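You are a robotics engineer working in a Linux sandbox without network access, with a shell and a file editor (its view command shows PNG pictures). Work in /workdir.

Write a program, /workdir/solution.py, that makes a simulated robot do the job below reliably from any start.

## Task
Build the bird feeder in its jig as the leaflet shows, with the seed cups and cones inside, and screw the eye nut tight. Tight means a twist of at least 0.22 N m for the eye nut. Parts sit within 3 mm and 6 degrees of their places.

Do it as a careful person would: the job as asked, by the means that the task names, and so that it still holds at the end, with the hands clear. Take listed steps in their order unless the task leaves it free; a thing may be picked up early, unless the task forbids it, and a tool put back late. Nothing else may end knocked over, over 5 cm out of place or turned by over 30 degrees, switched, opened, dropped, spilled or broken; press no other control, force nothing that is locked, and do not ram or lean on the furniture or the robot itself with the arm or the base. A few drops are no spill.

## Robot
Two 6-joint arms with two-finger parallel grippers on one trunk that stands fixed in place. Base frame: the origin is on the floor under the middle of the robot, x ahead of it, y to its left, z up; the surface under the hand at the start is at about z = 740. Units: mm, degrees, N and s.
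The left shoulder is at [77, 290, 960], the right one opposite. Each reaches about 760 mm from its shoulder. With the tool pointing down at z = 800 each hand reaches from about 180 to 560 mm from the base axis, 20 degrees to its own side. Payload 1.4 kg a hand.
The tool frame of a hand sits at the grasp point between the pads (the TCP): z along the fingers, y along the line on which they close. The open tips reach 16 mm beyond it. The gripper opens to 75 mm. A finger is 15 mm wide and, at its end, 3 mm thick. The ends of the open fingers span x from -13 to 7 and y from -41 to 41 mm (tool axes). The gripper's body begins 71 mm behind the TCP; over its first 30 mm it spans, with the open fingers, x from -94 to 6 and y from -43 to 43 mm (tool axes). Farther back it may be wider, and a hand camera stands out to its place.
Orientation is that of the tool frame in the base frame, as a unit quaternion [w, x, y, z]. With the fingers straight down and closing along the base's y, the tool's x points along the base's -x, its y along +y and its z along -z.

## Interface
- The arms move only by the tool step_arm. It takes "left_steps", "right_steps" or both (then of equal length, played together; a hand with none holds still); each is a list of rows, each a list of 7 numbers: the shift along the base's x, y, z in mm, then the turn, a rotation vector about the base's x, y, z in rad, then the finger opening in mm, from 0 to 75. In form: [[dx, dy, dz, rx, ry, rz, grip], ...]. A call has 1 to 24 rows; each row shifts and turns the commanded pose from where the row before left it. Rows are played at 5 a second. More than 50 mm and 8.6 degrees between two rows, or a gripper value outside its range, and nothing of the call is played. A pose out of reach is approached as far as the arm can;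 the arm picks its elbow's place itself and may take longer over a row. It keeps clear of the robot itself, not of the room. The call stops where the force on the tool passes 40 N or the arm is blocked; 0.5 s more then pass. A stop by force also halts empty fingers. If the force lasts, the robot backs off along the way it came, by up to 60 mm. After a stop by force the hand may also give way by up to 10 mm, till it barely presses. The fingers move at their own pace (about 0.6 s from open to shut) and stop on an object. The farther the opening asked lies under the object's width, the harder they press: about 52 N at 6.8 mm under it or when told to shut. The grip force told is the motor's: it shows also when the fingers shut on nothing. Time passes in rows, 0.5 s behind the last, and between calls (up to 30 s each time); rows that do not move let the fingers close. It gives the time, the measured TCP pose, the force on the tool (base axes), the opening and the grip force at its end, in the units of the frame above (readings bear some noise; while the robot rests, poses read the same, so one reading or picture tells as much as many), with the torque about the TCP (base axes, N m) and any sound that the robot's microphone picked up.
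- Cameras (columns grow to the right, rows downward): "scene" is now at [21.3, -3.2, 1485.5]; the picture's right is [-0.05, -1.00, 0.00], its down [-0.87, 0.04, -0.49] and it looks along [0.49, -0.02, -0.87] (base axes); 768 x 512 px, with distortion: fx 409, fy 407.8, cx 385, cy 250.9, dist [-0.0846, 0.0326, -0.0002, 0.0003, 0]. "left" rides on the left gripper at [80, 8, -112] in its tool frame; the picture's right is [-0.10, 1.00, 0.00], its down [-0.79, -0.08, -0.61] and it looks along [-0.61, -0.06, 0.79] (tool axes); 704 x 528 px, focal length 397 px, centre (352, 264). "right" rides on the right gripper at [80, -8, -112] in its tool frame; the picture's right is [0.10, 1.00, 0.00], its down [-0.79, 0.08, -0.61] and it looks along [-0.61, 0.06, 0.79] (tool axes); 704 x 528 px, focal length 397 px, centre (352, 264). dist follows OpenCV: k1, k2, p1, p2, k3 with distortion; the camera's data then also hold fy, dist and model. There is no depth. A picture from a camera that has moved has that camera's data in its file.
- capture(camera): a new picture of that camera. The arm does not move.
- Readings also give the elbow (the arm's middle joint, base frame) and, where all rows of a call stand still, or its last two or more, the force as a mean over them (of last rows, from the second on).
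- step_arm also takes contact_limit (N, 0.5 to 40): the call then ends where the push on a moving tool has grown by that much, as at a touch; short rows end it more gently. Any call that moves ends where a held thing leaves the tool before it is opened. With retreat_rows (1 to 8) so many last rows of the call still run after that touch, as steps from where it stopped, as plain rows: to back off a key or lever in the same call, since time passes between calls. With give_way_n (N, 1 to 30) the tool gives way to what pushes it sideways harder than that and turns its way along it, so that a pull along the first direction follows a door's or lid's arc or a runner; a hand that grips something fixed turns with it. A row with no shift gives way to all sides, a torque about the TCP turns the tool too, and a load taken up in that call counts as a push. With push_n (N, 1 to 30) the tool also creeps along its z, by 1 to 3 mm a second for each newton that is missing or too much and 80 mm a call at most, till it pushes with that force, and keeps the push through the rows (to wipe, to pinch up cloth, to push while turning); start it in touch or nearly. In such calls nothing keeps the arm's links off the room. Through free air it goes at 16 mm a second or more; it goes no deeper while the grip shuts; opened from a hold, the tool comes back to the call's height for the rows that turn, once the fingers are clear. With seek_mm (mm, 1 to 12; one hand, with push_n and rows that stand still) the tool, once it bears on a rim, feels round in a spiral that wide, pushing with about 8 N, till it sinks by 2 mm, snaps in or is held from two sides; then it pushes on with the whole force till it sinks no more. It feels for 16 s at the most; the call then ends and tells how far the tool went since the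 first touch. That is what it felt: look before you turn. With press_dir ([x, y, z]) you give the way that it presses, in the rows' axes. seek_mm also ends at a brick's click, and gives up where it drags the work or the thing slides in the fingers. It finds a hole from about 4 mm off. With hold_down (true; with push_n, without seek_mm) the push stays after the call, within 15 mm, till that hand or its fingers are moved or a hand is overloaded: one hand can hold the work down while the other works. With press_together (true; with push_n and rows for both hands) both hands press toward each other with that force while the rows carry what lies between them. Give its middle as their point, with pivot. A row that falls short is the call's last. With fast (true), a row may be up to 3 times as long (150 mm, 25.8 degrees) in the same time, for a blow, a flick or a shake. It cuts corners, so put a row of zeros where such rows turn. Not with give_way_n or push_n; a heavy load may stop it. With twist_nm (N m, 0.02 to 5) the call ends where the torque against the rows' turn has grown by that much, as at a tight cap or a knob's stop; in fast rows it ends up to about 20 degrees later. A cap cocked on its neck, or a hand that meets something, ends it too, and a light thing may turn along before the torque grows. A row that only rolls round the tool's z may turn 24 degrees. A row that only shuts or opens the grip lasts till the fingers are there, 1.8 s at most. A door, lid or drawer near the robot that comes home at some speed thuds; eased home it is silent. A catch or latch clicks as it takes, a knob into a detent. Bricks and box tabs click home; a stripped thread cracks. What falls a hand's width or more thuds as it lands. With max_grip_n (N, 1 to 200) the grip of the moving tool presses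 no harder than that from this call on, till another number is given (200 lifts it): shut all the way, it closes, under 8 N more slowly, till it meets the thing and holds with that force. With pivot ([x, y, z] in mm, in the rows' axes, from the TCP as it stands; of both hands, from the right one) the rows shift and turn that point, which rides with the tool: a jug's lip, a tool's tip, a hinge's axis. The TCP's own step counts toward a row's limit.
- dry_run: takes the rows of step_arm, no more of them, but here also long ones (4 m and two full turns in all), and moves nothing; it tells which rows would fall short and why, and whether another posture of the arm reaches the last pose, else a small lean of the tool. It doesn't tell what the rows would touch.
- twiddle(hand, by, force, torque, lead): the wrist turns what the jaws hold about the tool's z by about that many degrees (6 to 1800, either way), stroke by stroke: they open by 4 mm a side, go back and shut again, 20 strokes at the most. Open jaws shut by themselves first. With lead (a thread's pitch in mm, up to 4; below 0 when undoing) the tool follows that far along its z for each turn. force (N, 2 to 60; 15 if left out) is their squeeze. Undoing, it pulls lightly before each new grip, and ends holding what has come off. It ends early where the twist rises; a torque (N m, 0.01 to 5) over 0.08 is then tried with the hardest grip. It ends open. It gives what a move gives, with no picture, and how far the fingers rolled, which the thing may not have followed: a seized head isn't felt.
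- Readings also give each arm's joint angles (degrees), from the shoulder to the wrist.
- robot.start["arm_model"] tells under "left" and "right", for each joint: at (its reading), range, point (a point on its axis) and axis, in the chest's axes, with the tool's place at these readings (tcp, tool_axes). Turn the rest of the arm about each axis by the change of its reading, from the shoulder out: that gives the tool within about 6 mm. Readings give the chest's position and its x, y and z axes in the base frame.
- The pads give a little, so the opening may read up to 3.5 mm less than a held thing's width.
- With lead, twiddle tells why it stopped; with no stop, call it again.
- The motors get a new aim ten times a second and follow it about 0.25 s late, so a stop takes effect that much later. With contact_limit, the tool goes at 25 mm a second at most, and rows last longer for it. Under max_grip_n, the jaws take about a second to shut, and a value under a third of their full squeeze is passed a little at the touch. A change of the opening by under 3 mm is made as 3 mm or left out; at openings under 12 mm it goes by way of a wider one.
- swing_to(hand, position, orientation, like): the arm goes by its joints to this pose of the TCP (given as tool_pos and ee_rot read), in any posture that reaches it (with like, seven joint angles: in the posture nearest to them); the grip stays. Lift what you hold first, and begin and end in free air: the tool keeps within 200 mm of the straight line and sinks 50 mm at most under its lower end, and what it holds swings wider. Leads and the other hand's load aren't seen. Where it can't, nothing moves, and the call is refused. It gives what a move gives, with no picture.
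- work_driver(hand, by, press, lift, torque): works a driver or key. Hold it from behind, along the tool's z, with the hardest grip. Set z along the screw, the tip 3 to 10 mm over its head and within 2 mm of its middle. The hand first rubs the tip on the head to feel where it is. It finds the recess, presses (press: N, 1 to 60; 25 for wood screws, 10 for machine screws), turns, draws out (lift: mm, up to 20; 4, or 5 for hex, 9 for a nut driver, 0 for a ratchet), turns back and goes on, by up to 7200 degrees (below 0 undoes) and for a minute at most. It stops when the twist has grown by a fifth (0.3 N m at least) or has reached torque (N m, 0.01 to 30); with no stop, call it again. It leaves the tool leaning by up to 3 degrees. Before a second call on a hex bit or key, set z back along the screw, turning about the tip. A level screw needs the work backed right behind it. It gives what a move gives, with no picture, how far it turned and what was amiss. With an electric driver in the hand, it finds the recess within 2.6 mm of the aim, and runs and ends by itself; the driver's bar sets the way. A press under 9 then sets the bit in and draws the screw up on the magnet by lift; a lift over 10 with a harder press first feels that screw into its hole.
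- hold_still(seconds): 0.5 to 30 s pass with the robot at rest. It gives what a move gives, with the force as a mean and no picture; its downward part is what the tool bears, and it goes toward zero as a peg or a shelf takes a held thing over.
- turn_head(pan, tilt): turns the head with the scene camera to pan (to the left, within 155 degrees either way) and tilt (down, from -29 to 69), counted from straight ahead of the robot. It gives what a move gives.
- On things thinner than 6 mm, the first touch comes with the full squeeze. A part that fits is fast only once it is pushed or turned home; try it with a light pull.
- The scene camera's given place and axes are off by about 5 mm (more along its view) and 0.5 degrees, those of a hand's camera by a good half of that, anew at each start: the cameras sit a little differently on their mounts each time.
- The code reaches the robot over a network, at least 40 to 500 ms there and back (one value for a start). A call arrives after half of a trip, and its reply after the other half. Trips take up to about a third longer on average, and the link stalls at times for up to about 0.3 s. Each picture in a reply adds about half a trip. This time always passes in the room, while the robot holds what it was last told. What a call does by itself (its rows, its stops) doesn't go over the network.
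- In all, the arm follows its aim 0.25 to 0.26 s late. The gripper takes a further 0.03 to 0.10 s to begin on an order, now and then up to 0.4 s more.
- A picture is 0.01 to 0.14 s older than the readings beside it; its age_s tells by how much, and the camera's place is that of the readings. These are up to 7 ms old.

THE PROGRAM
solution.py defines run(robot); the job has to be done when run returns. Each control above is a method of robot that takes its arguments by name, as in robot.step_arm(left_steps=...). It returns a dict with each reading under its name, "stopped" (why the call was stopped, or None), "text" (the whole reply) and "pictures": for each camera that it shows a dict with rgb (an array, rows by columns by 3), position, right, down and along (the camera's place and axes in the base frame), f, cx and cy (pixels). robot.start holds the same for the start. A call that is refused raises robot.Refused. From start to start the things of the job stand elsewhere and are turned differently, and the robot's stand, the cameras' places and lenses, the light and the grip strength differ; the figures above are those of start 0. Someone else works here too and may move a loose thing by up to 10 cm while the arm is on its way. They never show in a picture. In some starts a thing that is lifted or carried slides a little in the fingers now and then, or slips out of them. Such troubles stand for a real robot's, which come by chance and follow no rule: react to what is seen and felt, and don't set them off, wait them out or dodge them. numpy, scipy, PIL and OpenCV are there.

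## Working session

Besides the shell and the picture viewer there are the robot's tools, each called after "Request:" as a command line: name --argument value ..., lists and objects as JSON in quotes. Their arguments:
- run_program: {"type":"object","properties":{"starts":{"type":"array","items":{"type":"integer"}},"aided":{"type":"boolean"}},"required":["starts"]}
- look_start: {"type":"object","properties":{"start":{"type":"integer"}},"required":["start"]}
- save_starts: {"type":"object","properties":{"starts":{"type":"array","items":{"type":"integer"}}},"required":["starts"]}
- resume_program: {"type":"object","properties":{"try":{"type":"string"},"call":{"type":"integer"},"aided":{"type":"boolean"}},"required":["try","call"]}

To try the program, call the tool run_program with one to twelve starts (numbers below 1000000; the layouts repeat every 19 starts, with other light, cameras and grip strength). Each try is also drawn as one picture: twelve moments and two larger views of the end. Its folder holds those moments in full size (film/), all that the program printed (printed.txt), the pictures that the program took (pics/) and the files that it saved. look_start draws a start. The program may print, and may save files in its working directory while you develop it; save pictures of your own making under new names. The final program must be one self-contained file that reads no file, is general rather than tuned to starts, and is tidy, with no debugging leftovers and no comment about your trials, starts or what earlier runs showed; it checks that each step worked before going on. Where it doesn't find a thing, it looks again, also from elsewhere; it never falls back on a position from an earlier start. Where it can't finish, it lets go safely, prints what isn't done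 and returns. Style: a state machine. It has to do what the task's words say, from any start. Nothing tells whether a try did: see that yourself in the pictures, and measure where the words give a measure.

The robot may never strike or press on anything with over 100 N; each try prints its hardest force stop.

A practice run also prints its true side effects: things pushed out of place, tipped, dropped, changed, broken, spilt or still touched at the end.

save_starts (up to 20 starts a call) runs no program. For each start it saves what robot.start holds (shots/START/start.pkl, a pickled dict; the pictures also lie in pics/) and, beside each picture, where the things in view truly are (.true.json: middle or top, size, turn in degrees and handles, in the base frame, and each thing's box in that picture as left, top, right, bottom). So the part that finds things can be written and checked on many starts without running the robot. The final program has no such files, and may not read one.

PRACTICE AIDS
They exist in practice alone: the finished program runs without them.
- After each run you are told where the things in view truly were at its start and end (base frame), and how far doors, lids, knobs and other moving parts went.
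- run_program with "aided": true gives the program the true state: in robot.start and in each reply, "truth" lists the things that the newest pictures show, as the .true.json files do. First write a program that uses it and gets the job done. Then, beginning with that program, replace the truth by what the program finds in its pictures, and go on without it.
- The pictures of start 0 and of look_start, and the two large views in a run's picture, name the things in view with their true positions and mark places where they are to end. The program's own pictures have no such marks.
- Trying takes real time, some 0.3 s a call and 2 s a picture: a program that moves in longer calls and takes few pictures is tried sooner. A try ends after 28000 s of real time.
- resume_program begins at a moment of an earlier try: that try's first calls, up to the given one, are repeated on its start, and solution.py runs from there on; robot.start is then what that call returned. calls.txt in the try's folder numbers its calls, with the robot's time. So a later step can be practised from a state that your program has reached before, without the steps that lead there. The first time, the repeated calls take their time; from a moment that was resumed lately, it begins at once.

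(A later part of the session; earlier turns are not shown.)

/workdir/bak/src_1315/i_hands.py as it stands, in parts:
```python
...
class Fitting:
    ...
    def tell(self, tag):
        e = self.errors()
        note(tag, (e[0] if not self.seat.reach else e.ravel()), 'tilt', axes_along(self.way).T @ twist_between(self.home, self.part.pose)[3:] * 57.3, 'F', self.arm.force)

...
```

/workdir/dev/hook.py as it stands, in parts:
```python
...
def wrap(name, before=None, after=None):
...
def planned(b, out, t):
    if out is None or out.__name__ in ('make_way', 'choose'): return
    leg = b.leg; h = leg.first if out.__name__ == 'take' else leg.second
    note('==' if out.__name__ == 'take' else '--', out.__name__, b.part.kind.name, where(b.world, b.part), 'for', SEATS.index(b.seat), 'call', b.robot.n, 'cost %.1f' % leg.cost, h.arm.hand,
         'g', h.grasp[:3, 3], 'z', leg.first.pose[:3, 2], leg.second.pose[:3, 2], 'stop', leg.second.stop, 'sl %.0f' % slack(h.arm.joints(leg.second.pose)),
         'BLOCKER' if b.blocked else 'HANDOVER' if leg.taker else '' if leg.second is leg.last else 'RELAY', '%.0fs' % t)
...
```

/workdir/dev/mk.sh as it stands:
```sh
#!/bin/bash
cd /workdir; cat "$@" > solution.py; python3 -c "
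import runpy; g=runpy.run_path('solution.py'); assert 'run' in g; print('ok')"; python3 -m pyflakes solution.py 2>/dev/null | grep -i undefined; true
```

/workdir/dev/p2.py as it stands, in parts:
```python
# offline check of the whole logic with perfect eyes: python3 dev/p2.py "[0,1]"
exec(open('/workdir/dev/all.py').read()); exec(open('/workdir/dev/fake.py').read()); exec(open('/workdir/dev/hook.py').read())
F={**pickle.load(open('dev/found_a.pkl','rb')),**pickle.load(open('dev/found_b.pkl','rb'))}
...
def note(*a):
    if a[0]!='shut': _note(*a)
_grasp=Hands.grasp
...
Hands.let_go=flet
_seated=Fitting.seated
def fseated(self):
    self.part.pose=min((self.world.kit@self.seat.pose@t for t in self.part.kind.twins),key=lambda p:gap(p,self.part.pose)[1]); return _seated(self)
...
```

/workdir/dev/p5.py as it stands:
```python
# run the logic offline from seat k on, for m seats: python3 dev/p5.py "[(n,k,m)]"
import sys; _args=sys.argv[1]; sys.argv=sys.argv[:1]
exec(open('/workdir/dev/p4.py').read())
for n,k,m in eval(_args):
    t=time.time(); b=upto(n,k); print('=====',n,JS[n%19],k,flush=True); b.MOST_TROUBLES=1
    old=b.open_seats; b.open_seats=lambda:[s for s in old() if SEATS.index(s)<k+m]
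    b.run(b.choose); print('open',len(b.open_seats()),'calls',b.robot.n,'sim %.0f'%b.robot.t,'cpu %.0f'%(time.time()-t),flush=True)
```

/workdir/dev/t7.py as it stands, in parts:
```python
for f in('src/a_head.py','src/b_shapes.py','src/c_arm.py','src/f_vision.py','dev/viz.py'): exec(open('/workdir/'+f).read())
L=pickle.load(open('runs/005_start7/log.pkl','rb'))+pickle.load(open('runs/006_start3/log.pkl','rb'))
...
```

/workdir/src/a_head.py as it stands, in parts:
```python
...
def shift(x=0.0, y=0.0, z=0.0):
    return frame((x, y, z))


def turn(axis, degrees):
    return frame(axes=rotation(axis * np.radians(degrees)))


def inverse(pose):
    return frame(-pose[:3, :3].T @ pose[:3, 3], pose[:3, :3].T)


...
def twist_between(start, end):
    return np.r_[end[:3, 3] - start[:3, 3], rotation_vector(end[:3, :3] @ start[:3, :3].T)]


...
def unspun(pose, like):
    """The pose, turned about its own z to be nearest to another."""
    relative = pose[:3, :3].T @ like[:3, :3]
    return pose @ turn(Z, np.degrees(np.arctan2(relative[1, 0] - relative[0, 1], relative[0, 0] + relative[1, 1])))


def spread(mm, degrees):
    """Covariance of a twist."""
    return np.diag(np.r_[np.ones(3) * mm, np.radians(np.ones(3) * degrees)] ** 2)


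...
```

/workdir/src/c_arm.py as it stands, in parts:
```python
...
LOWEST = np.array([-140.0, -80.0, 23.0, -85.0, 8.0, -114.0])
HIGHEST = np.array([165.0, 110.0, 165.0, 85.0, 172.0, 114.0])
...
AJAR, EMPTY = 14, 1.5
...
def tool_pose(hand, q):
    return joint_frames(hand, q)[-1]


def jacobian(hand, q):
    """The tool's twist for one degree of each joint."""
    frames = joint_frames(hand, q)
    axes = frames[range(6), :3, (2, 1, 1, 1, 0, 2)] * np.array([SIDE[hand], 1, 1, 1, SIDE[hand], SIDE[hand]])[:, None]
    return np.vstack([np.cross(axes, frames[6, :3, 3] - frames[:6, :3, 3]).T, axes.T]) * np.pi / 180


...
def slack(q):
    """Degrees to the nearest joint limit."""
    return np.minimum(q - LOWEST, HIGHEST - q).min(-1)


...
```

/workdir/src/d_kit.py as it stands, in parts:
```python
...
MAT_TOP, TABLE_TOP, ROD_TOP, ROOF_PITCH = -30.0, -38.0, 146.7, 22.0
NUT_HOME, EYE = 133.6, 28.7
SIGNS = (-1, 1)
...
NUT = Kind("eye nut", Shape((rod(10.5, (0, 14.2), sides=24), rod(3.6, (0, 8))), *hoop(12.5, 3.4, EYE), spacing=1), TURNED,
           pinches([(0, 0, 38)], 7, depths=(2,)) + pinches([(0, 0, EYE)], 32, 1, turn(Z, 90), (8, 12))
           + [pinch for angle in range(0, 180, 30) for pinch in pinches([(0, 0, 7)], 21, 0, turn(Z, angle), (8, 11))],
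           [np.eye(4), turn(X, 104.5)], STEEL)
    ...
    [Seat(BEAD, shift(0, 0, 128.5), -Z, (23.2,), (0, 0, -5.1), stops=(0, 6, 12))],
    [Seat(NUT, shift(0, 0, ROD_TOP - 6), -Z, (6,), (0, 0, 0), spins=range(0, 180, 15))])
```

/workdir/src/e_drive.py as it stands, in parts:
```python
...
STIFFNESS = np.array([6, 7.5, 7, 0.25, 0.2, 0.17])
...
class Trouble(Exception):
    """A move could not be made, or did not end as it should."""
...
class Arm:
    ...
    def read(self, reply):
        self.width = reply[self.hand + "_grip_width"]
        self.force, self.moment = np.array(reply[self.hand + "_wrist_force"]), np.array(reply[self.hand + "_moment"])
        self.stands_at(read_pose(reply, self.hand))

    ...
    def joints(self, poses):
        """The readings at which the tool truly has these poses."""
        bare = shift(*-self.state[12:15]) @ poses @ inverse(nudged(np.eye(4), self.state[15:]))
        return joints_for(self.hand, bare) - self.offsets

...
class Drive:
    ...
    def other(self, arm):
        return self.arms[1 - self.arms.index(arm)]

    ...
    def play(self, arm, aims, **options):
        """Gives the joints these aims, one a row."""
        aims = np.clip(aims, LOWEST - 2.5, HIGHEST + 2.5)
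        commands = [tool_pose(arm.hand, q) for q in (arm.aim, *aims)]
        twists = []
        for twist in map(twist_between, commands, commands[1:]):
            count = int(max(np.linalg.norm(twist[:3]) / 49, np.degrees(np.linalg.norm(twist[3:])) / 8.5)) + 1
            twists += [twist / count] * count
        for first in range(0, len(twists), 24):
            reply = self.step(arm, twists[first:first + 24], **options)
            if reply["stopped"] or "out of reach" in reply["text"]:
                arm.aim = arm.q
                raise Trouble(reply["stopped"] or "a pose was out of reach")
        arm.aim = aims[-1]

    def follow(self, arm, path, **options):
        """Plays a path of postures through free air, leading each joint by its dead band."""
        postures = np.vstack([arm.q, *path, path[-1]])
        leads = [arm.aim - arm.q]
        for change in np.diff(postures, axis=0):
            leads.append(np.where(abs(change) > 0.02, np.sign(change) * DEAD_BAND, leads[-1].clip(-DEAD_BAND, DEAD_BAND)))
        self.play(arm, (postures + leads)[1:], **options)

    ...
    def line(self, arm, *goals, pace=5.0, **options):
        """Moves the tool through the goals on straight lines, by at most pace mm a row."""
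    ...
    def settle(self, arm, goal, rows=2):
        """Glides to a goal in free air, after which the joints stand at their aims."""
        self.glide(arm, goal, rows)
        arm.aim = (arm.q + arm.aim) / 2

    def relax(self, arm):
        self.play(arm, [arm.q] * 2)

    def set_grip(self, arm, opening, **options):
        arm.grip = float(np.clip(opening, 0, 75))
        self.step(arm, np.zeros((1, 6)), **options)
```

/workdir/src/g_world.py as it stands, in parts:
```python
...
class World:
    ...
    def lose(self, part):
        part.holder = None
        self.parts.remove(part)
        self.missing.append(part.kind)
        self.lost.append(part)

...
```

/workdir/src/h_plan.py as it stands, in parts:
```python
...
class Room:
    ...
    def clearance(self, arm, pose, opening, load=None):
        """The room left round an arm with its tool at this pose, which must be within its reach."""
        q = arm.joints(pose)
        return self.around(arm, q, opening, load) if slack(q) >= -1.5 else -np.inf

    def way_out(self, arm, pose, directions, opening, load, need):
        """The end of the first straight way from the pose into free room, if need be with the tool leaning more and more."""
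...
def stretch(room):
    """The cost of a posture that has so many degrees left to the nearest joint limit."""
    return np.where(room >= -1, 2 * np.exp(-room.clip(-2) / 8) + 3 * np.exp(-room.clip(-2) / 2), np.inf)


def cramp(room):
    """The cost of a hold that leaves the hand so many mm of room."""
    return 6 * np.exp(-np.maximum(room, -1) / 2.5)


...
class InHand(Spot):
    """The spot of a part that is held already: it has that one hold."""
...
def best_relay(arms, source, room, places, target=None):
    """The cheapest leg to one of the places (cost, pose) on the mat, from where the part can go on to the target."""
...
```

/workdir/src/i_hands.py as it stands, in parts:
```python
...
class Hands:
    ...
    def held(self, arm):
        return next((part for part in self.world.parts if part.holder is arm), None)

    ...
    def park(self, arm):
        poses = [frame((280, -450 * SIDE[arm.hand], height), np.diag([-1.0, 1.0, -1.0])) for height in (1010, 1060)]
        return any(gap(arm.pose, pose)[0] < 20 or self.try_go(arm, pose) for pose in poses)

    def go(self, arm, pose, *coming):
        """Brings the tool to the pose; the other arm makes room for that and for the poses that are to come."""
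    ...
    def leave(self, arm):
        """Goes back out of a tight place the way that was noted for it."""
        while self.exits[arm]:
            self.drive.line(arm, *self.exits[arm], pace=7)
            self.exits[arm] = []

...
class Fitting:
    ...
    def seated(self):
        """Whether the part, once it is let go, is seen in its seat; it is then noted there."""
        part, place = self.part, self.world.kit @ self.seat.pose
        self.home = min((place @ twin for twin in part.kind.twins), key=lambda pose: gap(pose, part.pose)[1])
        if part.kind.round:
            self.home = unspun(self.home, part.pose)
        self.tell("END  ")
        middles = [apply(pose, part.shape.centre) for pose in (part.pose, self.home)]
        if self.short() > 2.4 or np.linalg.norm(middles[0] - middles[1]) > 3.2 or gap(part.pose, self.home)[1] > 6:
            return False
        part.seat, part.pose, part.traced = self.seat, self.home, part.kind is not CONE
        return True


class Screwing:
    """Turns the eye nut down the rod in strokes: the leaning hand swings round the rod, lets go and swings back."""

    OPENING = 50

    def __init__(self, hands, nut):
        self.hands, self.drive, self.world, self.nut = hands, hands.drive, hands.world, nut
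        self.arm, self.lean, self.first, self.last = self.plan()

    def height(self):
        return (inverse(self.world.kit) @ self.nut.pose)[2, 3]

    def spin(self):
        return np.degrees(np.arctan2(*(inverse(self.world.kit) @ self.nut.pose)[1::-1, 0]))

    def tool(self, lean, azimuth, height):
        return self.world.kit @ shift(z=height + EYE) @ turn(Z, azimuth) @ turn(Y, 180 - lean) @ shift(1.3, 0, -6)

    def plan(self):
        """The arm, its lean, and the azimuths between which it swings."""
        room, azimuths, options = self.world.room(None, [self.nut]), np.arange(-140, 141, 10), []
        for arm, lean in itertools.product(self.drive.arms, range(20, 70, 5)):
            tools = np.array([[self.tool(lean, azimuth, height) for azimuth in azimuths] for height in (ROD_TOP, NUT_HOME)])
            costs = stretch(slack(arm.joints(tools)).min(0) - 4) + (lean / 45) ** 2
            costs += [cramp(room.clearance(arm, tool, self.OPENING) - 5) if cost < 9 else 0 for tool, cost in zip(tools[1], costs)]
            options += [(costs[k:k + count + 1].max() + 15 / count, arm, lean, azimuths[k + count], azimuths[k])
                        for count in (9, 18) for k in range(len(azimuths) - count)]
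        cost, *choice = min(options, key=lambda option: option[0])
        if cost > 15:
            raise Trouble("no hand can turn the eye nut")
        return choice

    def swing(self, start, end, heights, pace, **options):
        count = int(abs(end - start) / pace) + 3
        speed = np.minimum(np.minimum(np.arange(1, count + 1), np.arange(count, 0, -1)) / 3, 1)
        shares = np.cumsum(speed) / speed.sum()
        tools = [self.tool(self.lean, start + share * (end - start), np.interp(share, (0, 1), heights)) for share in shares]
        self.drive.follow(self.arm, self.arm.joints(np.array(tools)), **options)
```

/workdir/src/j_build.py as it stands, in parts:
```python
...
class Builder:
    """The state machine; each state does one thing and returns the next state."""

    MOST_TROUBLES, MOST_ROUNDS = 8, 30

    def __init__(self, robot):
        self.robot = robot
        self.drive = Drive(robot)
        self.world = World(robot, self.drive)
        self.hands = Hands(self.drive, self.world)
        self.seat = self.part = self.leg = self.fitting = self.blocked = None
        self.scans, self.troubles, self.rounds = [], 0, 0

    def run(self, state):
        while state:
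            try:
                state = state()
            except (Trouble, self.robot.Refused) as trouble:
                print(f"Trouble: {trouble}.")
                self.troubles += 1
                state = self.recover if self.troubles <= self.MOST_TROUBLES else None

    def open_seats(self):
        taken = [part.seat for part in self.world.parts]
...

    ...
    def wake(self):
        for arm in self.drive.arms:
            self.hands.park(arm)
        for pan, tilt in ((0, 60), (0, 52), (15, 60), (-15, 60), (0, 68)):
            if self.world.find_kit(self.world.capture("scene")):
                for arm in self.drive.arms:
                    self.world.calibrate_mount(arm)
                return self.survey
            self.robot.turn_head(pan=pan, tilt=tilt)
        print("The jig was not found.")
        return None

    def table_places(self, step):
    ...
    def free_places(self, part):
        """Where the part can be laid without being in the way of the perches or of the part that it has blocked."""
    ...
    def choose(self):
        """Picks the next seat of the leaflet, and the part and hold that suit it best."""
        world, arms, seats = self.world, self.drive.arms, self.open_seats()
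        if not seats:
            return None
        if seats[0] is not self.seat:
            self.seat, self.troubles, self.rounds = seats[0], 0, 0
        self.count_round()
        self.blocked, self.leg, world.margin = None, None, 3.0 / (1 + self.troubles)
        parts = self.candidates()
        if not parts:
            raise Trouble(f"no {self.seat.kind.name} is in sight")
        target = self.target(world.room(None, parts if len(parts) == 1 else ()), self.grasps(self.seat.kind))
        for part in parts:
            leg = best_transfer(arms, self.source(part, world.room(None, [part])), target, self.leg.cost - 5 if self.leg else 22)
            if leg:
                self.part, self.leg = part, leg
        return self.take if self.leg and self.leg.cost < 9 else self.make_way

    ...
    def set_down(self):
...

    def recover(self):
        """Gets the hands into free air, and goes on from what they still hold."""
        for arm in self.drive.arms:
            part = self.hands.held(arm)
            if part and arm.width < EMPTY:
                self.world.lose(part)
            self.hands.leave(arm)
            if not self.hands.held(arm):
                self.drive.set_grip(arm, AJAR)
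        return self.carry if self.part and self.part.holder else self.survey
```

View /workdir/pics/z.png

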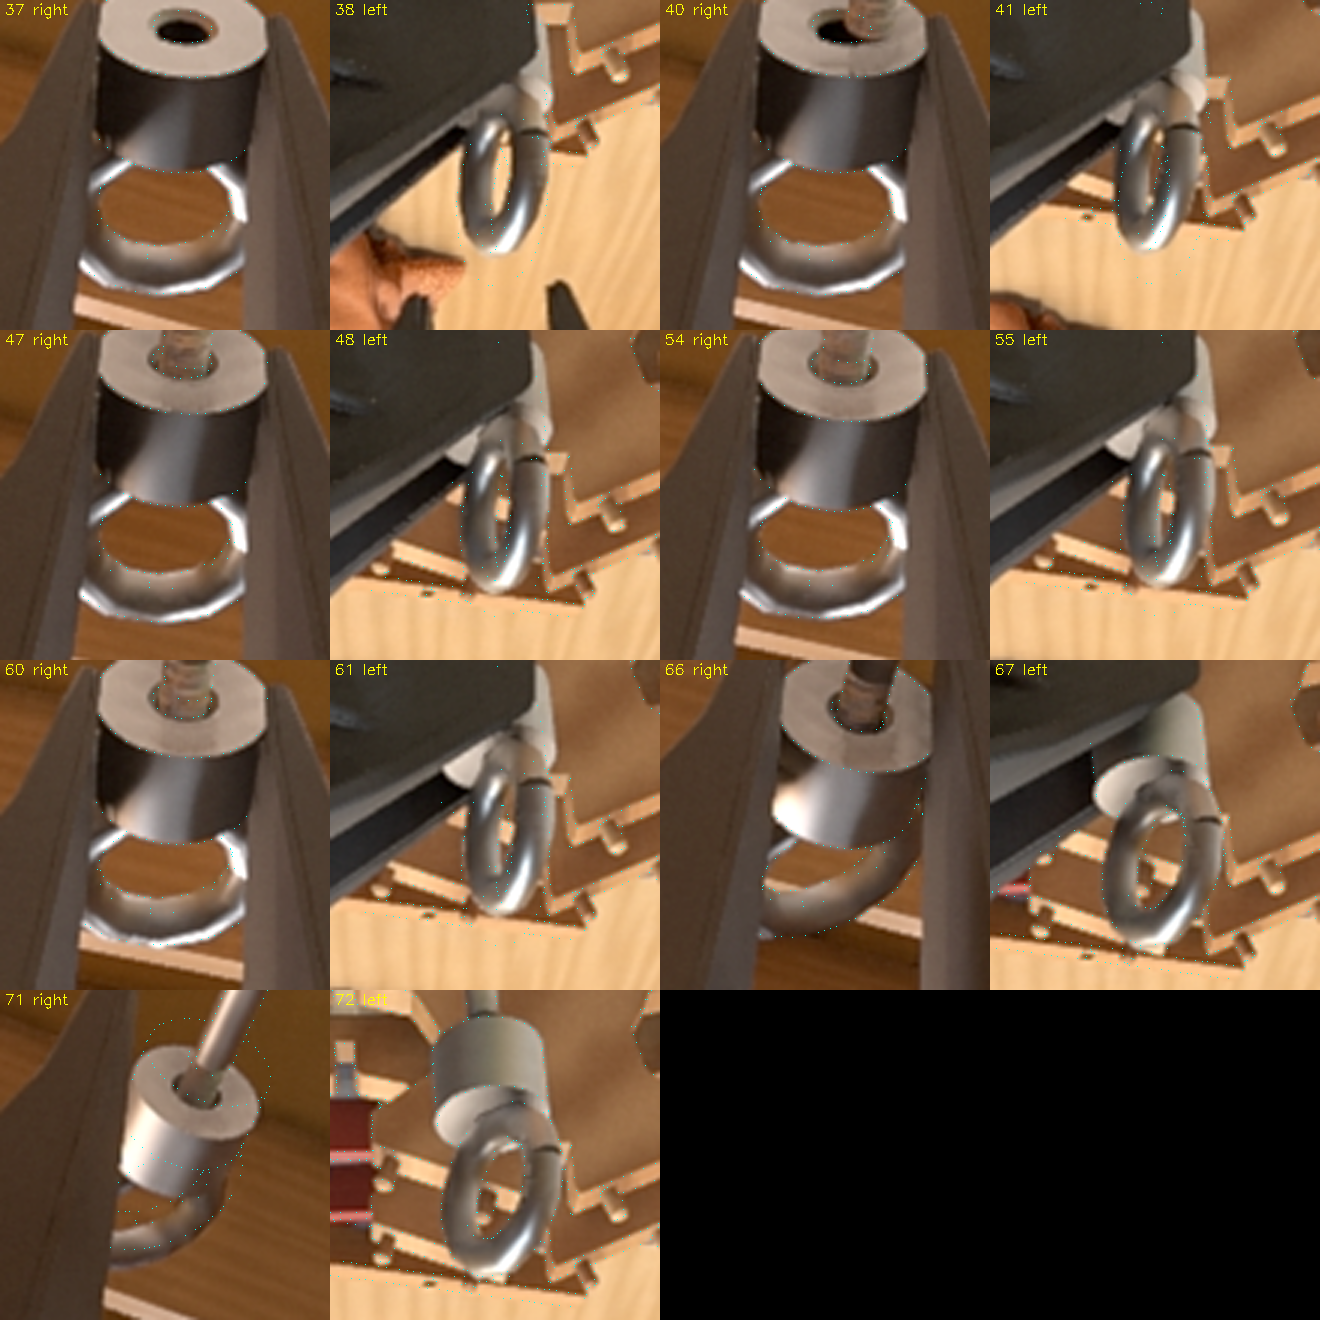

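```bash
cd /workdir; export OMP_NUM_THREADS=1; cat > dev/ed.py <<'E'
def sub(f,a,b):
    f='/workdir/'+f; s=open(f).read(); assert s.count(a)==1,(f,a,s.count(a)); open(f,'w').write(s.replace(a,b))
def cut(f,a,b,new):
    f='/workdir/'+f; s=open(f).read(); assert s.count(a)==1,(f,a,s.count(a)); i=s.index(a); j=s.index(b,i) if b else len(s); open(f,'w').write(s[:i]+new+s[j:])
E
python3 - <<'E'
exec(open('/workdir/dev/ed.py').read())
sub('src/c_arm.py','''    """Degrees to the nearest joint limit."""
    return np.minimum(q - LOWEST, HIGHEST - q).min(-1)
''','''    """Degrees to the nearest joint limit; those of the wrist count for less as two of its axes come into line."""
    spare = np.minimum(q - LOWEST, HIGHEST - q)
    spare[..., 3::2] = np.minimum(spare[..., 3::2], spare[..., 3::2] * abs(np.sin(np.radians(q[..., 4:5]))))
    return spare.min(-1)


def within_limits(hand, q):
    """The posture within the joints' limits that brings the tool nearest to where this one would."""
    low, high, weights = LOWEST - 1.8, HIGHEST + 1.8, np.repeat((1, 90), 3)
    nearest = q.clip(low, high)
    for _ in range(4 * (nearest != q).any()):
        rows = jacobian(hand, nearest) * weights[:, None] * ((low < nearest) & (nearest < high))
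        error = twist_between(tool_pose(hand, nearest), tool_pose(hand, q)) * weights
        nearest = (nearest + np.linalg.solve(rows.T @ rows + 0.1 * np.eye(6), rows.T @ error)).clip(low, high)
    return nearest
''')
sub('src/e_drive.py','''        aims = np.clip(aims, LOWEST - 2.5, HIGHEST + 2.5)
''','''        aims = [within_limits(arm.hand, q) for q in aims]
''')
sub('src/d_kit.py','''NUT_HOME, EYE = 133.6, 28.7''','''LEAD_IN, THREAD_PITCH, NUT_HOME, EYE = 4.3, 1.0, 133.6, 28.7''')
sub('src/d_kit.py','''shift(0, 0, ROD_TOP - 6), -Z, (6,)''','''shift(0, 0, ROD_TOP - LEAD_IN), -Z, (LEAD_IN,)''')
sub('src/i_hands.py','''        if part.kind.round:
            self.home = unspun(self.home, part.pose)
        self.tell("END  ")''','''        if part.kind.round or part.kind is NUT:
            self.home = unspun(self.home, part.pose)
        self.tell("END  ")''')
cut('src/i_hands.py','class Screwing:',None,'''class Screwing:
    """Turns the eye nut down the rod in strokes: the leaning hand swings round the rod, lets go and swings back.

    TIGHT is the twist to be read at the wrist; it allows for the joints' friction.
    """

    OPENING, LIGHT_GRIP, TIGHT = 50, 15, 0.5

    def __init__(self, hands, nut):
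        self.hands, self.drive, self.world, self.nut = hands, hands.drive, hands.world, nut
        self.arm, self.lean, self.first, self.last = self.plan()
        self.azimuth, self.strokes = (self.first + self.last) / 2, 0

    def height(self):
        return (inverse(self.world.kit) @ self.nut.pose)[2, 3]

    def spin(self):
        return np.degrees(np.arctan2(*(inverse(self.world.kit) @ self.nut.pose)[1::-1, 0]))

    def tool(self, lean, azimuth, height):
        return self.world.kit @ shift(z=height + EYE) @ turn(Z, azimuth) @ turn(Y, 180 - lean) @ shift(1, 0, -7.5)

    def plan(self):
        """The arm, its lean, and the azimuths between which it swings."""
        room, azimuths, options = self.world.room(None, [self.nut]), np.arange(-140, 141, 10), []
        for arm, lean in itertools.product(self.drive.arms, range(20, 70, 5)):
            tools = np.array([[self.tool(lean, azimuth, height) for azimuth in azimuths] for height in (ROD_TOP, NUT_HOME)])
            costs = stretch(slack(arm.joints(tools)).min(0) - 4) + (lean / 45) ** 2
            costs += [cramp(room.clearance(arm, tool, self.OPENING) - 5) if cost < 9 else 0 for tool, cost in zip(tools[1], costs)]
            options += [(costs[k:k + count + 1].max() + 15 / count, arm, lean, azimuths[k + count], azimuths[k])
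                        for count in (9, 18) for k in range(len(azimuths) - count)]
        cost, *choice = min(options, key=lambda option: option[0])
        if cost > 15:
            raise Trouble("no hand can turn the eye nut")
        return choice

    def see(self):
        """Looks at the nut; returns by how many degrees it is short of where the hand has turned it."""
        expected, self.nut.cov = self.spin(), spread(0.7, (1.5, 1.5, 7))
        self.hands.see([self.arm], self.nut)
        note("nut", (inverse(self.world.kit) @ self.nut.pose)[:3, 3], self.spin(), expected)
        self.nut.pose = self.world.kit @ shift(z=self.height()) @ turn(Z, self.spin())
        return (self.spin() - expected + 90) % 180 - 90

    def swing(self, end, pace, sink=0.0, **options):
        """Swings the hand to an azimuth, by pace degrees a row."""
        count = int(abs(end - self.azimuth) / pace) + 3
        speed = np.minimum(np.minimum(np.arange(1, count + 1), np.arange(count, 0, -1)) / 3, 1)
        tools = [self.tool(self.lean, self.azimuth + share * (end - self.azimuth), self.height() - sink)
                 for share in np.cumsum(speed) / speed.sum()]
        try:
            self.drive.follow(self.arm, self.arm.joints(np.array(tools)), **options)
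        finally:
            self.azimuth = end + np.degrees(twist_between(tools[-1], self.arm.pose)[5])
            self.hands.exits[self.arm] = [self.arm.pose @ shift(z=-35)]

    def approach(self):
        arm, goal = self.arm, self.tool(self.lean, self.azimuth, self.height())
        self.hands.park(self.drive.other(arm))
        out = self.world.room(arm).way_out(arm, goal, (-goal[:3, 2], -goal[:3, 2] * (1, 1, 0.3)), self.OPENING, None, 0)
        self.hands.go(arm, goal @ shift(z=-35) if out is None else out)
        self.drive.set_grip(arm, self.OPENING)
        self.see()
        self.hands.exits[arm] = [arm.pose]
        self.drive.line(arm, self.tool(self.lean, self.azimuth, self.height()), contact_limit=15)

    def take_hold(self, squeeze):
        """Swings back till the pads meet the eye squarely, flat or across, and shuts them."""
        start = self.first + 8 - (self.first + 8 - self.spin()) % 90
        self.swing(start, 8)
        if self.strokes % 4 == 0 or squeeze > self.LIGHT_GRIP:
            self.drive.settle(self.arm, self.tool(self.lean, start, self.height()))
        self.drive.set_grip(self.arm, 0, max_grip_n=squeeze)
        self.strokes += 1
        note("shut", self.arm.width, self.arm.force, self.arm.moment * 100)
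        if self.arm.width < EMPTY:
            raise Trouble("the fingers missed the eye nut")
        return start

    def let_go(self, start):
        """Opens the fingers after a stroke that began at this azimuth; returns how far the nut has stayed behind."""
        note("turned", self.azimuth - start, self.arm.width, self.arm.force, self.arm.moment * 100)
        self.nut.pose = self.nut.pose @ turn(Z, self.azimuth - start) @ shift(z=THREAD_PITCH * (self.azimuth - start) / 360)
        self.drive.relax(self.arm)
        self.drive.set_grip(self.arm, self.OPENING)
        return self.see()

    def run_down(self):
        """One stroke with a grip too light to harm the thread; returns whether the nut still runs freely."""
        start = self.take_hold(self.LIGHT_GRIP)
        try:
            self.swing(self.last, 6, 0.6, twist_nm=0.2)
            free = self.arm.moment[2] < 0.22
        except Trouble:
            free = False
        return self.let_go(start) < 8 and free

    def tighten(self):
        """One stroke with the hardest grip, in steps too small to strip the thread; returns whether the nut is tight."""
        start = aim = self.take_hold(200)
        while self.arm.moment[2] < self.TIGHT and aim > self.last - 8:
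            aim -= 0.7 + (self.TIGHT - self.arm.moment[2]) / STIFFNESS[3:].max()
            self.drive.follow(self.arm, [self.arm.joints(self.tool(self.lean, aim, self.height()))] * 2)
            self.azimuth = aim + np.degrees(twist_between(self.tool(self.lean, aim, self.height()), self.arm.pose)[5])
            note("tighten", aim, self.azimuth, self.arm.width, self.arm.force, self.arm.moment * 100)
        tight = self.arm.moment[2] >= self.TIGHT
        self.let_go(start)
        return tight
''')
sub('src/j_build.py','''    MOST_TROUBLES, MOST_ROUNDS = 8, 30
''','''    MOST_TROUBLES, MOST_ROUNDS, MOST_STROKES = 8, 30, 70
''')
sub('src/j_build.py','''        self.seat = self.part = self.leg = self.fitting = self.blocked = None
        self.scans, self.troubles, self.rounds = [], 0, 0
''','''        self.seat = self.part = self.leg = self.fitting = self.screwing = self.blocked = None
        self.scans, self.troubles, self.rounds, self.tight = [], 0, 0, False
''')
sub('src/j_build.py','''                state = self.recover if self.troubles <= self.MOST_TROUBLES else None
''','''                state = self.recover if self.troubles <= self.MOST_TROUBLES else self.finish
''')
sub('src/j_build.py','''        print("The jig was not found.")
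        return None
''','''        print("The jig was not found.")
        return self.finish
''')
sub('src/j_build.py','''        if not seats:
            return None
''','''        if not seats:
            return self.reach_nut
''')
cut('src/j_build.py','    def recover(self):',None,'''    def reach_nut(self):
        nut = next(part for part in self.world.parts if part.kind is NUT)
        self.screwing = Screwing(self.hands, nut)
        self.screwing.approach()
        return self.run_down

    def run_down(self):
        if self.screwing.strokes > self.MOST_STROKES:
            raise Trouble("the eye nut does not come down the rod")
        return self.run_down if self.screwing.run_down() else self.tighten

    def tighten(self):
        if not self.screwing.tighten():
            return self.run_down
        if self.screwing.height() > NUT_HOME + 3:
            raise Trouble("the eye nut binds before it is down")
        self.tight = True
        print("The eye nut is tight.")
        return self.finish

    # ---- ending

    def back_out(self, arm):
        """Gets a hand into free air; it keeps the part that it holds."""
        part = self.hands.held(arm)
        if part and arm.width < EMPTY:
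            self.world.lose(part)
        elif not part and arm.grip == 0:
            self.drive.set_grip(arm, arm.width + 14)
        self.hands.leave(arm)
        if not self.hands.held(arm):
            self.drive.set_grip(arm, AJAR)

    def recover(self):
        """Goes on from what the hands still hold, or else from a new look at the table."""
        for arm in self.drive.arms:
            self.back_out(arm)
        return self.carry if self.part and self.part.holder else self.survey if self.world.kit is not None else self.wake

    def lay_aside(self, arm):
        part = self.hands.held(arm)
        if part:
            leg = best_relay(self.drive.arms, InHand(part, self.drive.arms), self.world.room(None, [part]), self.free_places(part))
            if leg:
                self.hands.set_down(part, leg.second)

    def finish(self):
        """Leaves the hands empty and clear of the feeder, and tells what is not done."""
        self.blocked = None
        for action, arm in itertools.product((self.back_out, self.lay_aside, self.hands.park), self.drive.arms):
            try:
                action(arm)
            except (Trouble, self.robot.Refused) as trouble:
                print(f"Trouble: {trouble}.")
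        left = [f"put in a {seat.kind.name}" for seat in self.open_seats()] + ["tighten the eye nut"] * (not self.tight)
        print("Not done: " + "; ".join(left) + "." if left else "The bird feeder is built.")
        return None
''')
E
cat > dev/x11.py <<'E'
def main(robot):
    b = Builder(robot)
    wrap('reach_nut', snap); wrap('run_down', snap); wrap('tighten', snap); wrap('survey', snap)
    b.run(b.wake)
E
sed -i 's/^def fseated/Screwing.run_down=lambda s:(_rd(s),setattr(s.nut,"pose",s.nut.pose@shift(z=-4)),s.height()>NUT_HOME+1)[2]; Screwing.tighten=lambda s:True\ndef fseated/; s/^_seated=Fitting.seated/_seated=Fitting.seated; _rd=Screwing.run_down; EMPTY=-1/' dev/p2.py
sed -i "s/if a\[0\]!='shut': _note/if a[0] not in ('shut','nut','turned'): _note/" dev/p2.py
timeout 550 python3 dev/p2.py "[3]" 2>&1 | cut -c1-200 | tail -70
```

```text
   -- fit perch [-127  268   16] for 3 call 97 cost 0.6 left g [-14.1   0.   13.8] z [ 0.2 -0.  -1. ] [ 0.2 -0.  -1. ] stop 0 sl 48  0s
A perch is in.
   == take seed cup [-160  375  -32] for 4 call 107 cost 3.6 left g [ 0.5  0.  36. ] z [-0.2 -0.  -1. ] [-0.  -0.2 -1. ] stop 0 sl 8  2s
   -- fit seed cup [-159  375    1] for 4 call 114 cost 2.1 left g [-0.3 -0.4 38. ] z [-0.2 -0.  -1. ] [-0.1 -0.2 -1. ] stop 0 sl 10  0s
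A seed cup is in.
   == take seed cup [  0 484 -38] for 5 call 125 cost 2.8 left g [ 0.5  0.  36. ] z [ 0.1 -0.1 -1. ] [ 0.1  0.1 -1. ] stop 0 sl 24  2s
   -- fit seed cup [  1 484  -3] for 5 call 132 cost 1.9 left g [ 0.5  0.1 36.1] z [ 0.1 -0.1 -1. ] [ 0.1  0.1 -1. ] stop 0 sl 24  0s
A seed cup is in.
   == take cone [ -90 -133  -31] for 6 call 143 cost 1.7 right g [-2.3  0.  25.7] z [-0.   0.2 -1. ] [ 0.1 -0.2 -1. ] stop 0 sl 24  1s
   -- fit cone [ -90 -133   12] for 6 call 152 cost 0.8 right g [-1.6 -1.6 26.8] z [-0.   0.2 -1. ] [ 0.1 -0.2 -1. ] stop 0 sl 24  0s
A cone is in.
   == take cone [-115 -300  -32] for 7 call 163 cost 1.2 right g [-1.3  0.  26. ] z [-0.  0. -1.] [-0.  0. -1.] stop 0 sl 19  0s
   -- fit cone [-114 -300    1] for 7 call 170 cost 0.4 right g [-0.9 -0.9 28. ] z [ 0. -0. -1.] [ 0. -0. -1.] stop 0 sl 19  0s
A cone is in.
   == take gable [  40 -150  -14] for 8 call 183 cost 1.0 right g [26.3  0.  79.1] z [ 0.3 -0.  -0.9] [ 0.3 -0.  -0.9] stop 0 sl 29  1s
   -- fit gable [  40 -150   30] for 8 call 191 cost 0.3 right g [-26.3  -0.   79.1] z [ 0.3  0.  -0.9] [ 0.3 -0.  -0.9] stop 0 sl 29  0s
A gable is in.
   == take gable [  40 -200  -14] for 9 call 200 cost 0.4 right g [ 2.5  0.  71.6] z [ 0.2 -0.  -1. ] [ 0.2 -0.  -1. ] stop 0 sl 33  0s
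   -- fit gable [  40 -200   30] for 9 call 207 cost 0.3 right g [-2.5 -0.  71.6] z [ 0.2  0.  -1. ] [ 0.2 -0.  -1. ] stop 0 sl 33  0s
A gable is in.
   == take side rail [  40 -255   -7] for 10 call 217 cost 2.6 right g [18.3  0.   9.2] z [ 0.3 -0.  -0.9] [ 0.   0.3 -0.9] stop 0 sl 28  2s
   -- fit side rail [  40 -255   30] for 10 call 224 cost 1.3 right g [-18.3  -0.    9.2] z [ 0.3  0.  -0.9] [ 0.   0.3 -0.9] stop 0 sl 28  0s
A side rail is in.
   == take side rail [  40 -305   -7] for 11 call 236 cost 2.3 right g [17.3  0.   9.7] z [ 0.2 -0.  -1. ] [ 0.   0.2 -1. ] stop 0 sl 42  1s
   -- fit side rail [  40 -305   30] for 11 call 243 cost 1.3 right g [-17.3  -0.    9.7] z [ 0.2 -0.  -1. ] [ 0.   0.2 -1. ] stop 0 sl 42  0s
A side rail is in.
   == take ridge beam [  21 -402  -19] for 12 call 256 cost 4.6 right g [-3.9  0.  12.2] z [ 0.3 -0.2 -0.9] [ 0.   0.3 -0.9] stop 0 sl 26  1s
   -- fit ridge beam [  21 -402   15] for 12 call 264 cost 2.0 right g [-3.9 -0.  12.2] z [ 0.3 -0.2 -0.9] [-0.   0.3 -0.9] stop 0 sl 26  0s
A ridge beam is in.
   == take roof slat [ 40 142 -18] for 13 call 281 cost 15.3 left g [31.3  0.  -4.5] z [ 0.8 -0.  -0.6] [-0.1 -0.8 -0.6] stop 0.0 sl 23  3s
   -- fit roof slat [-17 165  49] for 13 call 289 cost 6.1 left g [31.3 -0.   4.5] z [ 0.8  0.  -0.6] [-0.1 -0.8 -0.6] stop 0.0 sl 23  0s
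A roof slat is in.
   == take roof slat [ 40 202 -18] for 14 call 300 cost 14.3 left g [28.9 -0.  11.2] z [ 0.6 -0.  -0.8] [-0.1 -0.6 -0.8] stop 6.2 sl 17  1s
   -- fit roof slat [ 41 202  15] for 14 call 307 cost 11.0 left g [-28.9  -0.   11.2] z [ 0.6 -0.  -0.8] [-0.1 -0.6 -0.8] stop 6.2 sl 17  0s
A roof slat is in.
   == take roof slat [ 40 262 -18] for 15 call 316 cost 5.0 left g [ 17.9  -0.  -14.1] z [ 0.2 -0.  -1. ] [ 0.4 -0.2 -0.9] stop 0.0 sl 40  4s
   -- fit roof slat [ 40 262  16] for 15 call 323 cost 2.8 left g [17.9 -0.  14.1] z [ 0.2 -0.  -1. ] [ 0.4 -0.2 -0.9] stop 0.0 sl 40  0s
A roof slat is in.
   == take roof slat [ 40 322 -18] for 16 call 333 cost 8.7 left g [ 19.6   0.  -14.3] z [ 0.  0. -1.] [ 0.4 -0.  -0.9] stop 6.2 sl 35  1s
   -- fit roof slat [ 40 322  16] for 16 call 340 cost 6.7 left g [-19.6   0.   14.3] z [ 0. -0. -1.] [ 0.4 -0.  -0.9] stop 6.2 sl 35  0s
A roof slat is in.
   == take ridge board [ 73 453 -32] for 17 call 348 cost 6.1 left g [-6.7  0.  19.8] z [ 0.   0.5 -0.9] [-0.  -0.5 -0.9] stop 0 sl 28  1s
   -- fit ridge board [ 73 453   2] for 17 call 356 cost 3.0 left g [ 6.7  0.  19.8] z [ 0.   0.5 -0.9] [-0.  -0.5 -0.9] stop 0 sl 28  0s
A ridge board is in.
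   == take spacer [-145 -434  -32] for 18 call 368 cost 11.3 right g [ -4.4  -0.  -12.3] z [ 0.1 -0.3 -0.9] [ 0.3  0.2 -0.9] stop 6 sl 30  1s
   -- fit spacer [-145 -434    1] for 18 call 375 cost 3.4 right g [-4.2  1.1 12.3] z [ 0.1 -0.3 -0.9] [ 0.3  0.2 -0.9] stop 6 sl 30  0s
A spacer is in.
   == take eye nut [-158 -390  -15] for 19 call 386 cost 7.1 right g [ 0.  10.9  8.6] z [-0.4 -0.2 -0.9] [ 0.5  0.9 -0.2] stop 0 sl 27  0s
   -- fit eye nut [-158 -390   19] for 19 call 393 cost 4.1 right g [-0.  10.9  8.6] z [-0.4 -0.2 -0.9] [ 0.5  0.9 -0.2] stop 0 sl 27  0s
A eye nut is in.
   -- reach_nut eye nut [  0   0 142] for 19 call 403 cost 4.1 right g [-0.  10.9  8.6] z [-0.4 -0.2 -0.9] [ 0.5  0.9 -0.2] stop 0 sl 27  0s
Trouble: no way was found for the arm.
   -- reach_nut eye nut [  0   0 142] for 19 call 406 cost 4.1 right g [-0.  10.9  8.6] z [-0.4 -0.2 -0.9] [ 0.5  0.9 -0.2] stop 0 sl 27  0s
Trouble: no way was found for the arm.
   -- reach_nut eye nut [  0   0 142] for 19 call 408 cost 4.1 right g [-0.  10.9  8.6] z [-0.4 -0.2 -0.9] [ 0.5  0.9 -0.2] stop 0 sl 27  0s
Trouble: no way was found for the arm.
   -- reach_nut eye nut [  0   0 142] for 19 call 410 cost 4.1 right g [-0.  10.9  8.6] z [-0.4 -0.2 -0.9] [ 0.5  0.9 -0.2] stop 0 sl 27  0s
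Trouble: no way was found for the arm.
   -- reach_nut eye nut [  0   0 142] for 19 call 412 cost 4.1 right g [-0.  10.9  8.6] z [-0.4 -0.2 -0.9] [ 0.5  0.9 -0.2] stop 0 sl 27  0s
Trouble: no way was found for the arm.
   -- reach_nut eye nut [  0   0 142] for 19 call 414 cost 4.1 right g [-0.  10.9  8.6] z [-0.4 -0.2 -0.9] [ 0.5  0.9 -0.2] stop 0 sl 27  0s
Trouble: no way was found for the arm.
   -- reach_nut eye nut [  0   0 142] for 19 call 416 cost 4.1 right g [-0.  10.9  8.6] z [-0.4 -0.2 -0.9] [ 0.5  0.9 -0.2] stop 0 sl 27  0s
Trouble: no way was found for the arm.
   -- reach_nut eye nut [  0   0 142] for 19 call 418 cost 4.1 right g [-0.  10.9  8.6] z [-0.4 -0.2 -0.9] [ 0.5  0.9 -0.2] stop 0 sl 27  0s
Trouble: no way was found for the arm.
   -- reach_nut eye nut [  0   0 142] for 19 call 420 cost 4.1 right g [-0.  10.9  8.6] z [-0.4 -0.2 -0.9] [ 0.5  0.9 -0.2] stop 0 sl 27  0s
Trouble: no way was found for the arm.
Not done: tighten the eye nut.
open 0 calls 423 sim 1030 cpu 76
```

```bash
cd /workdir; export OMP_NUM_THREADS=1; python3 - <<'E'
exec(open('/workdir/dev/ed.py').read())
sub('src/i_hands.py','''        self.hands.go(arm, goal @ shift(z=-35) if out is None else out)
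        self.drive.set_grip(arm, self.OPENING)
''','''        self.drive.set_grip(arm, self.OPENING)
        self.hands.go(arm, goal @ shift(z=-35) if out is None else out)
''')
sub('dev/hook.py',"out.__name__ in ('make_way', 'choose')","out.__name__ in ('make_way', 'choose', 'reach_nut')")
E
timeout 550 python3 dev/p5.py "[(3,19,1),(4,19,1),(5,19,1)]" 2>&1 | cut -c1-200 | tail -30; dev/mk.sh src/*.py dev/hook.py dev/x11.py; cp -r src bak/src_1440
```

```text
===== 3 (445, -25) 19
   == take eye nut [-158 -390  -15] for 19 call 3 cost 7.1 right g [ 0.  10.9  8.6] z [-0.4 -0.2 -0.9] [ 0.5  0.9 -0.2] stop 0 sl 27  0s
   -- fit eye nut [-158 -390   19] for 19 call 10 cost 4.1 right g [-0.  10.9  8.6] z [-0.4 -0.2 -0.9] [ 0.5  0.9 -0.2] stop 0 sl 27  0s
A eye nut is in.
The eye nut is tight.
The bird feeder is built.
open 0 calls 39 sim 78 cpu 2
===== 4 (495, -125) 19
   == take eye nut [-142 -310  -15] for 19 call 4 cost 6.7 right g [ 0.  10.9  8.6] z [-0.  -0.4 -0.9] [ 0.7  0.7 -0.2] stop 0 sl 26  0s
   -- fit eye nut [-142 -310   18] for 19 call 11 cost 3.7 right g [ 0.  10.9  8.6] z [-0.  -0.4 -0.9] [ 0.7  0.7 -0.2] stop 0 sl 26  0s
A eye nut is in.
The eye nut is tight.
The bird feeder is built.
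open 0 calls 40 sim 84 cpu 1
===== 5 (395, 75) 19
   == take eye nut [ -28 -428  -25] for 19 call 4 cost 9.5 right g [ 0.  10.9  8.6] z [-0.4  0.2 -0.9] [ 0.5  0.9 -0.2] stop 0 sl 30  0s
   -- fit eye nut [ -27 -428    9] for 19 call 11 cost 3.7 right g [ 0.  12.6  8.2] z [-0.4  0.2 -0.9] [ 0.5  0.9 -0.2] stop 0 sl 30  0s
A eye nut is in.
The eye nut is tight.
The bird feeder is built.
open 0 calls 40 sim 85 cpu 1
ok
```

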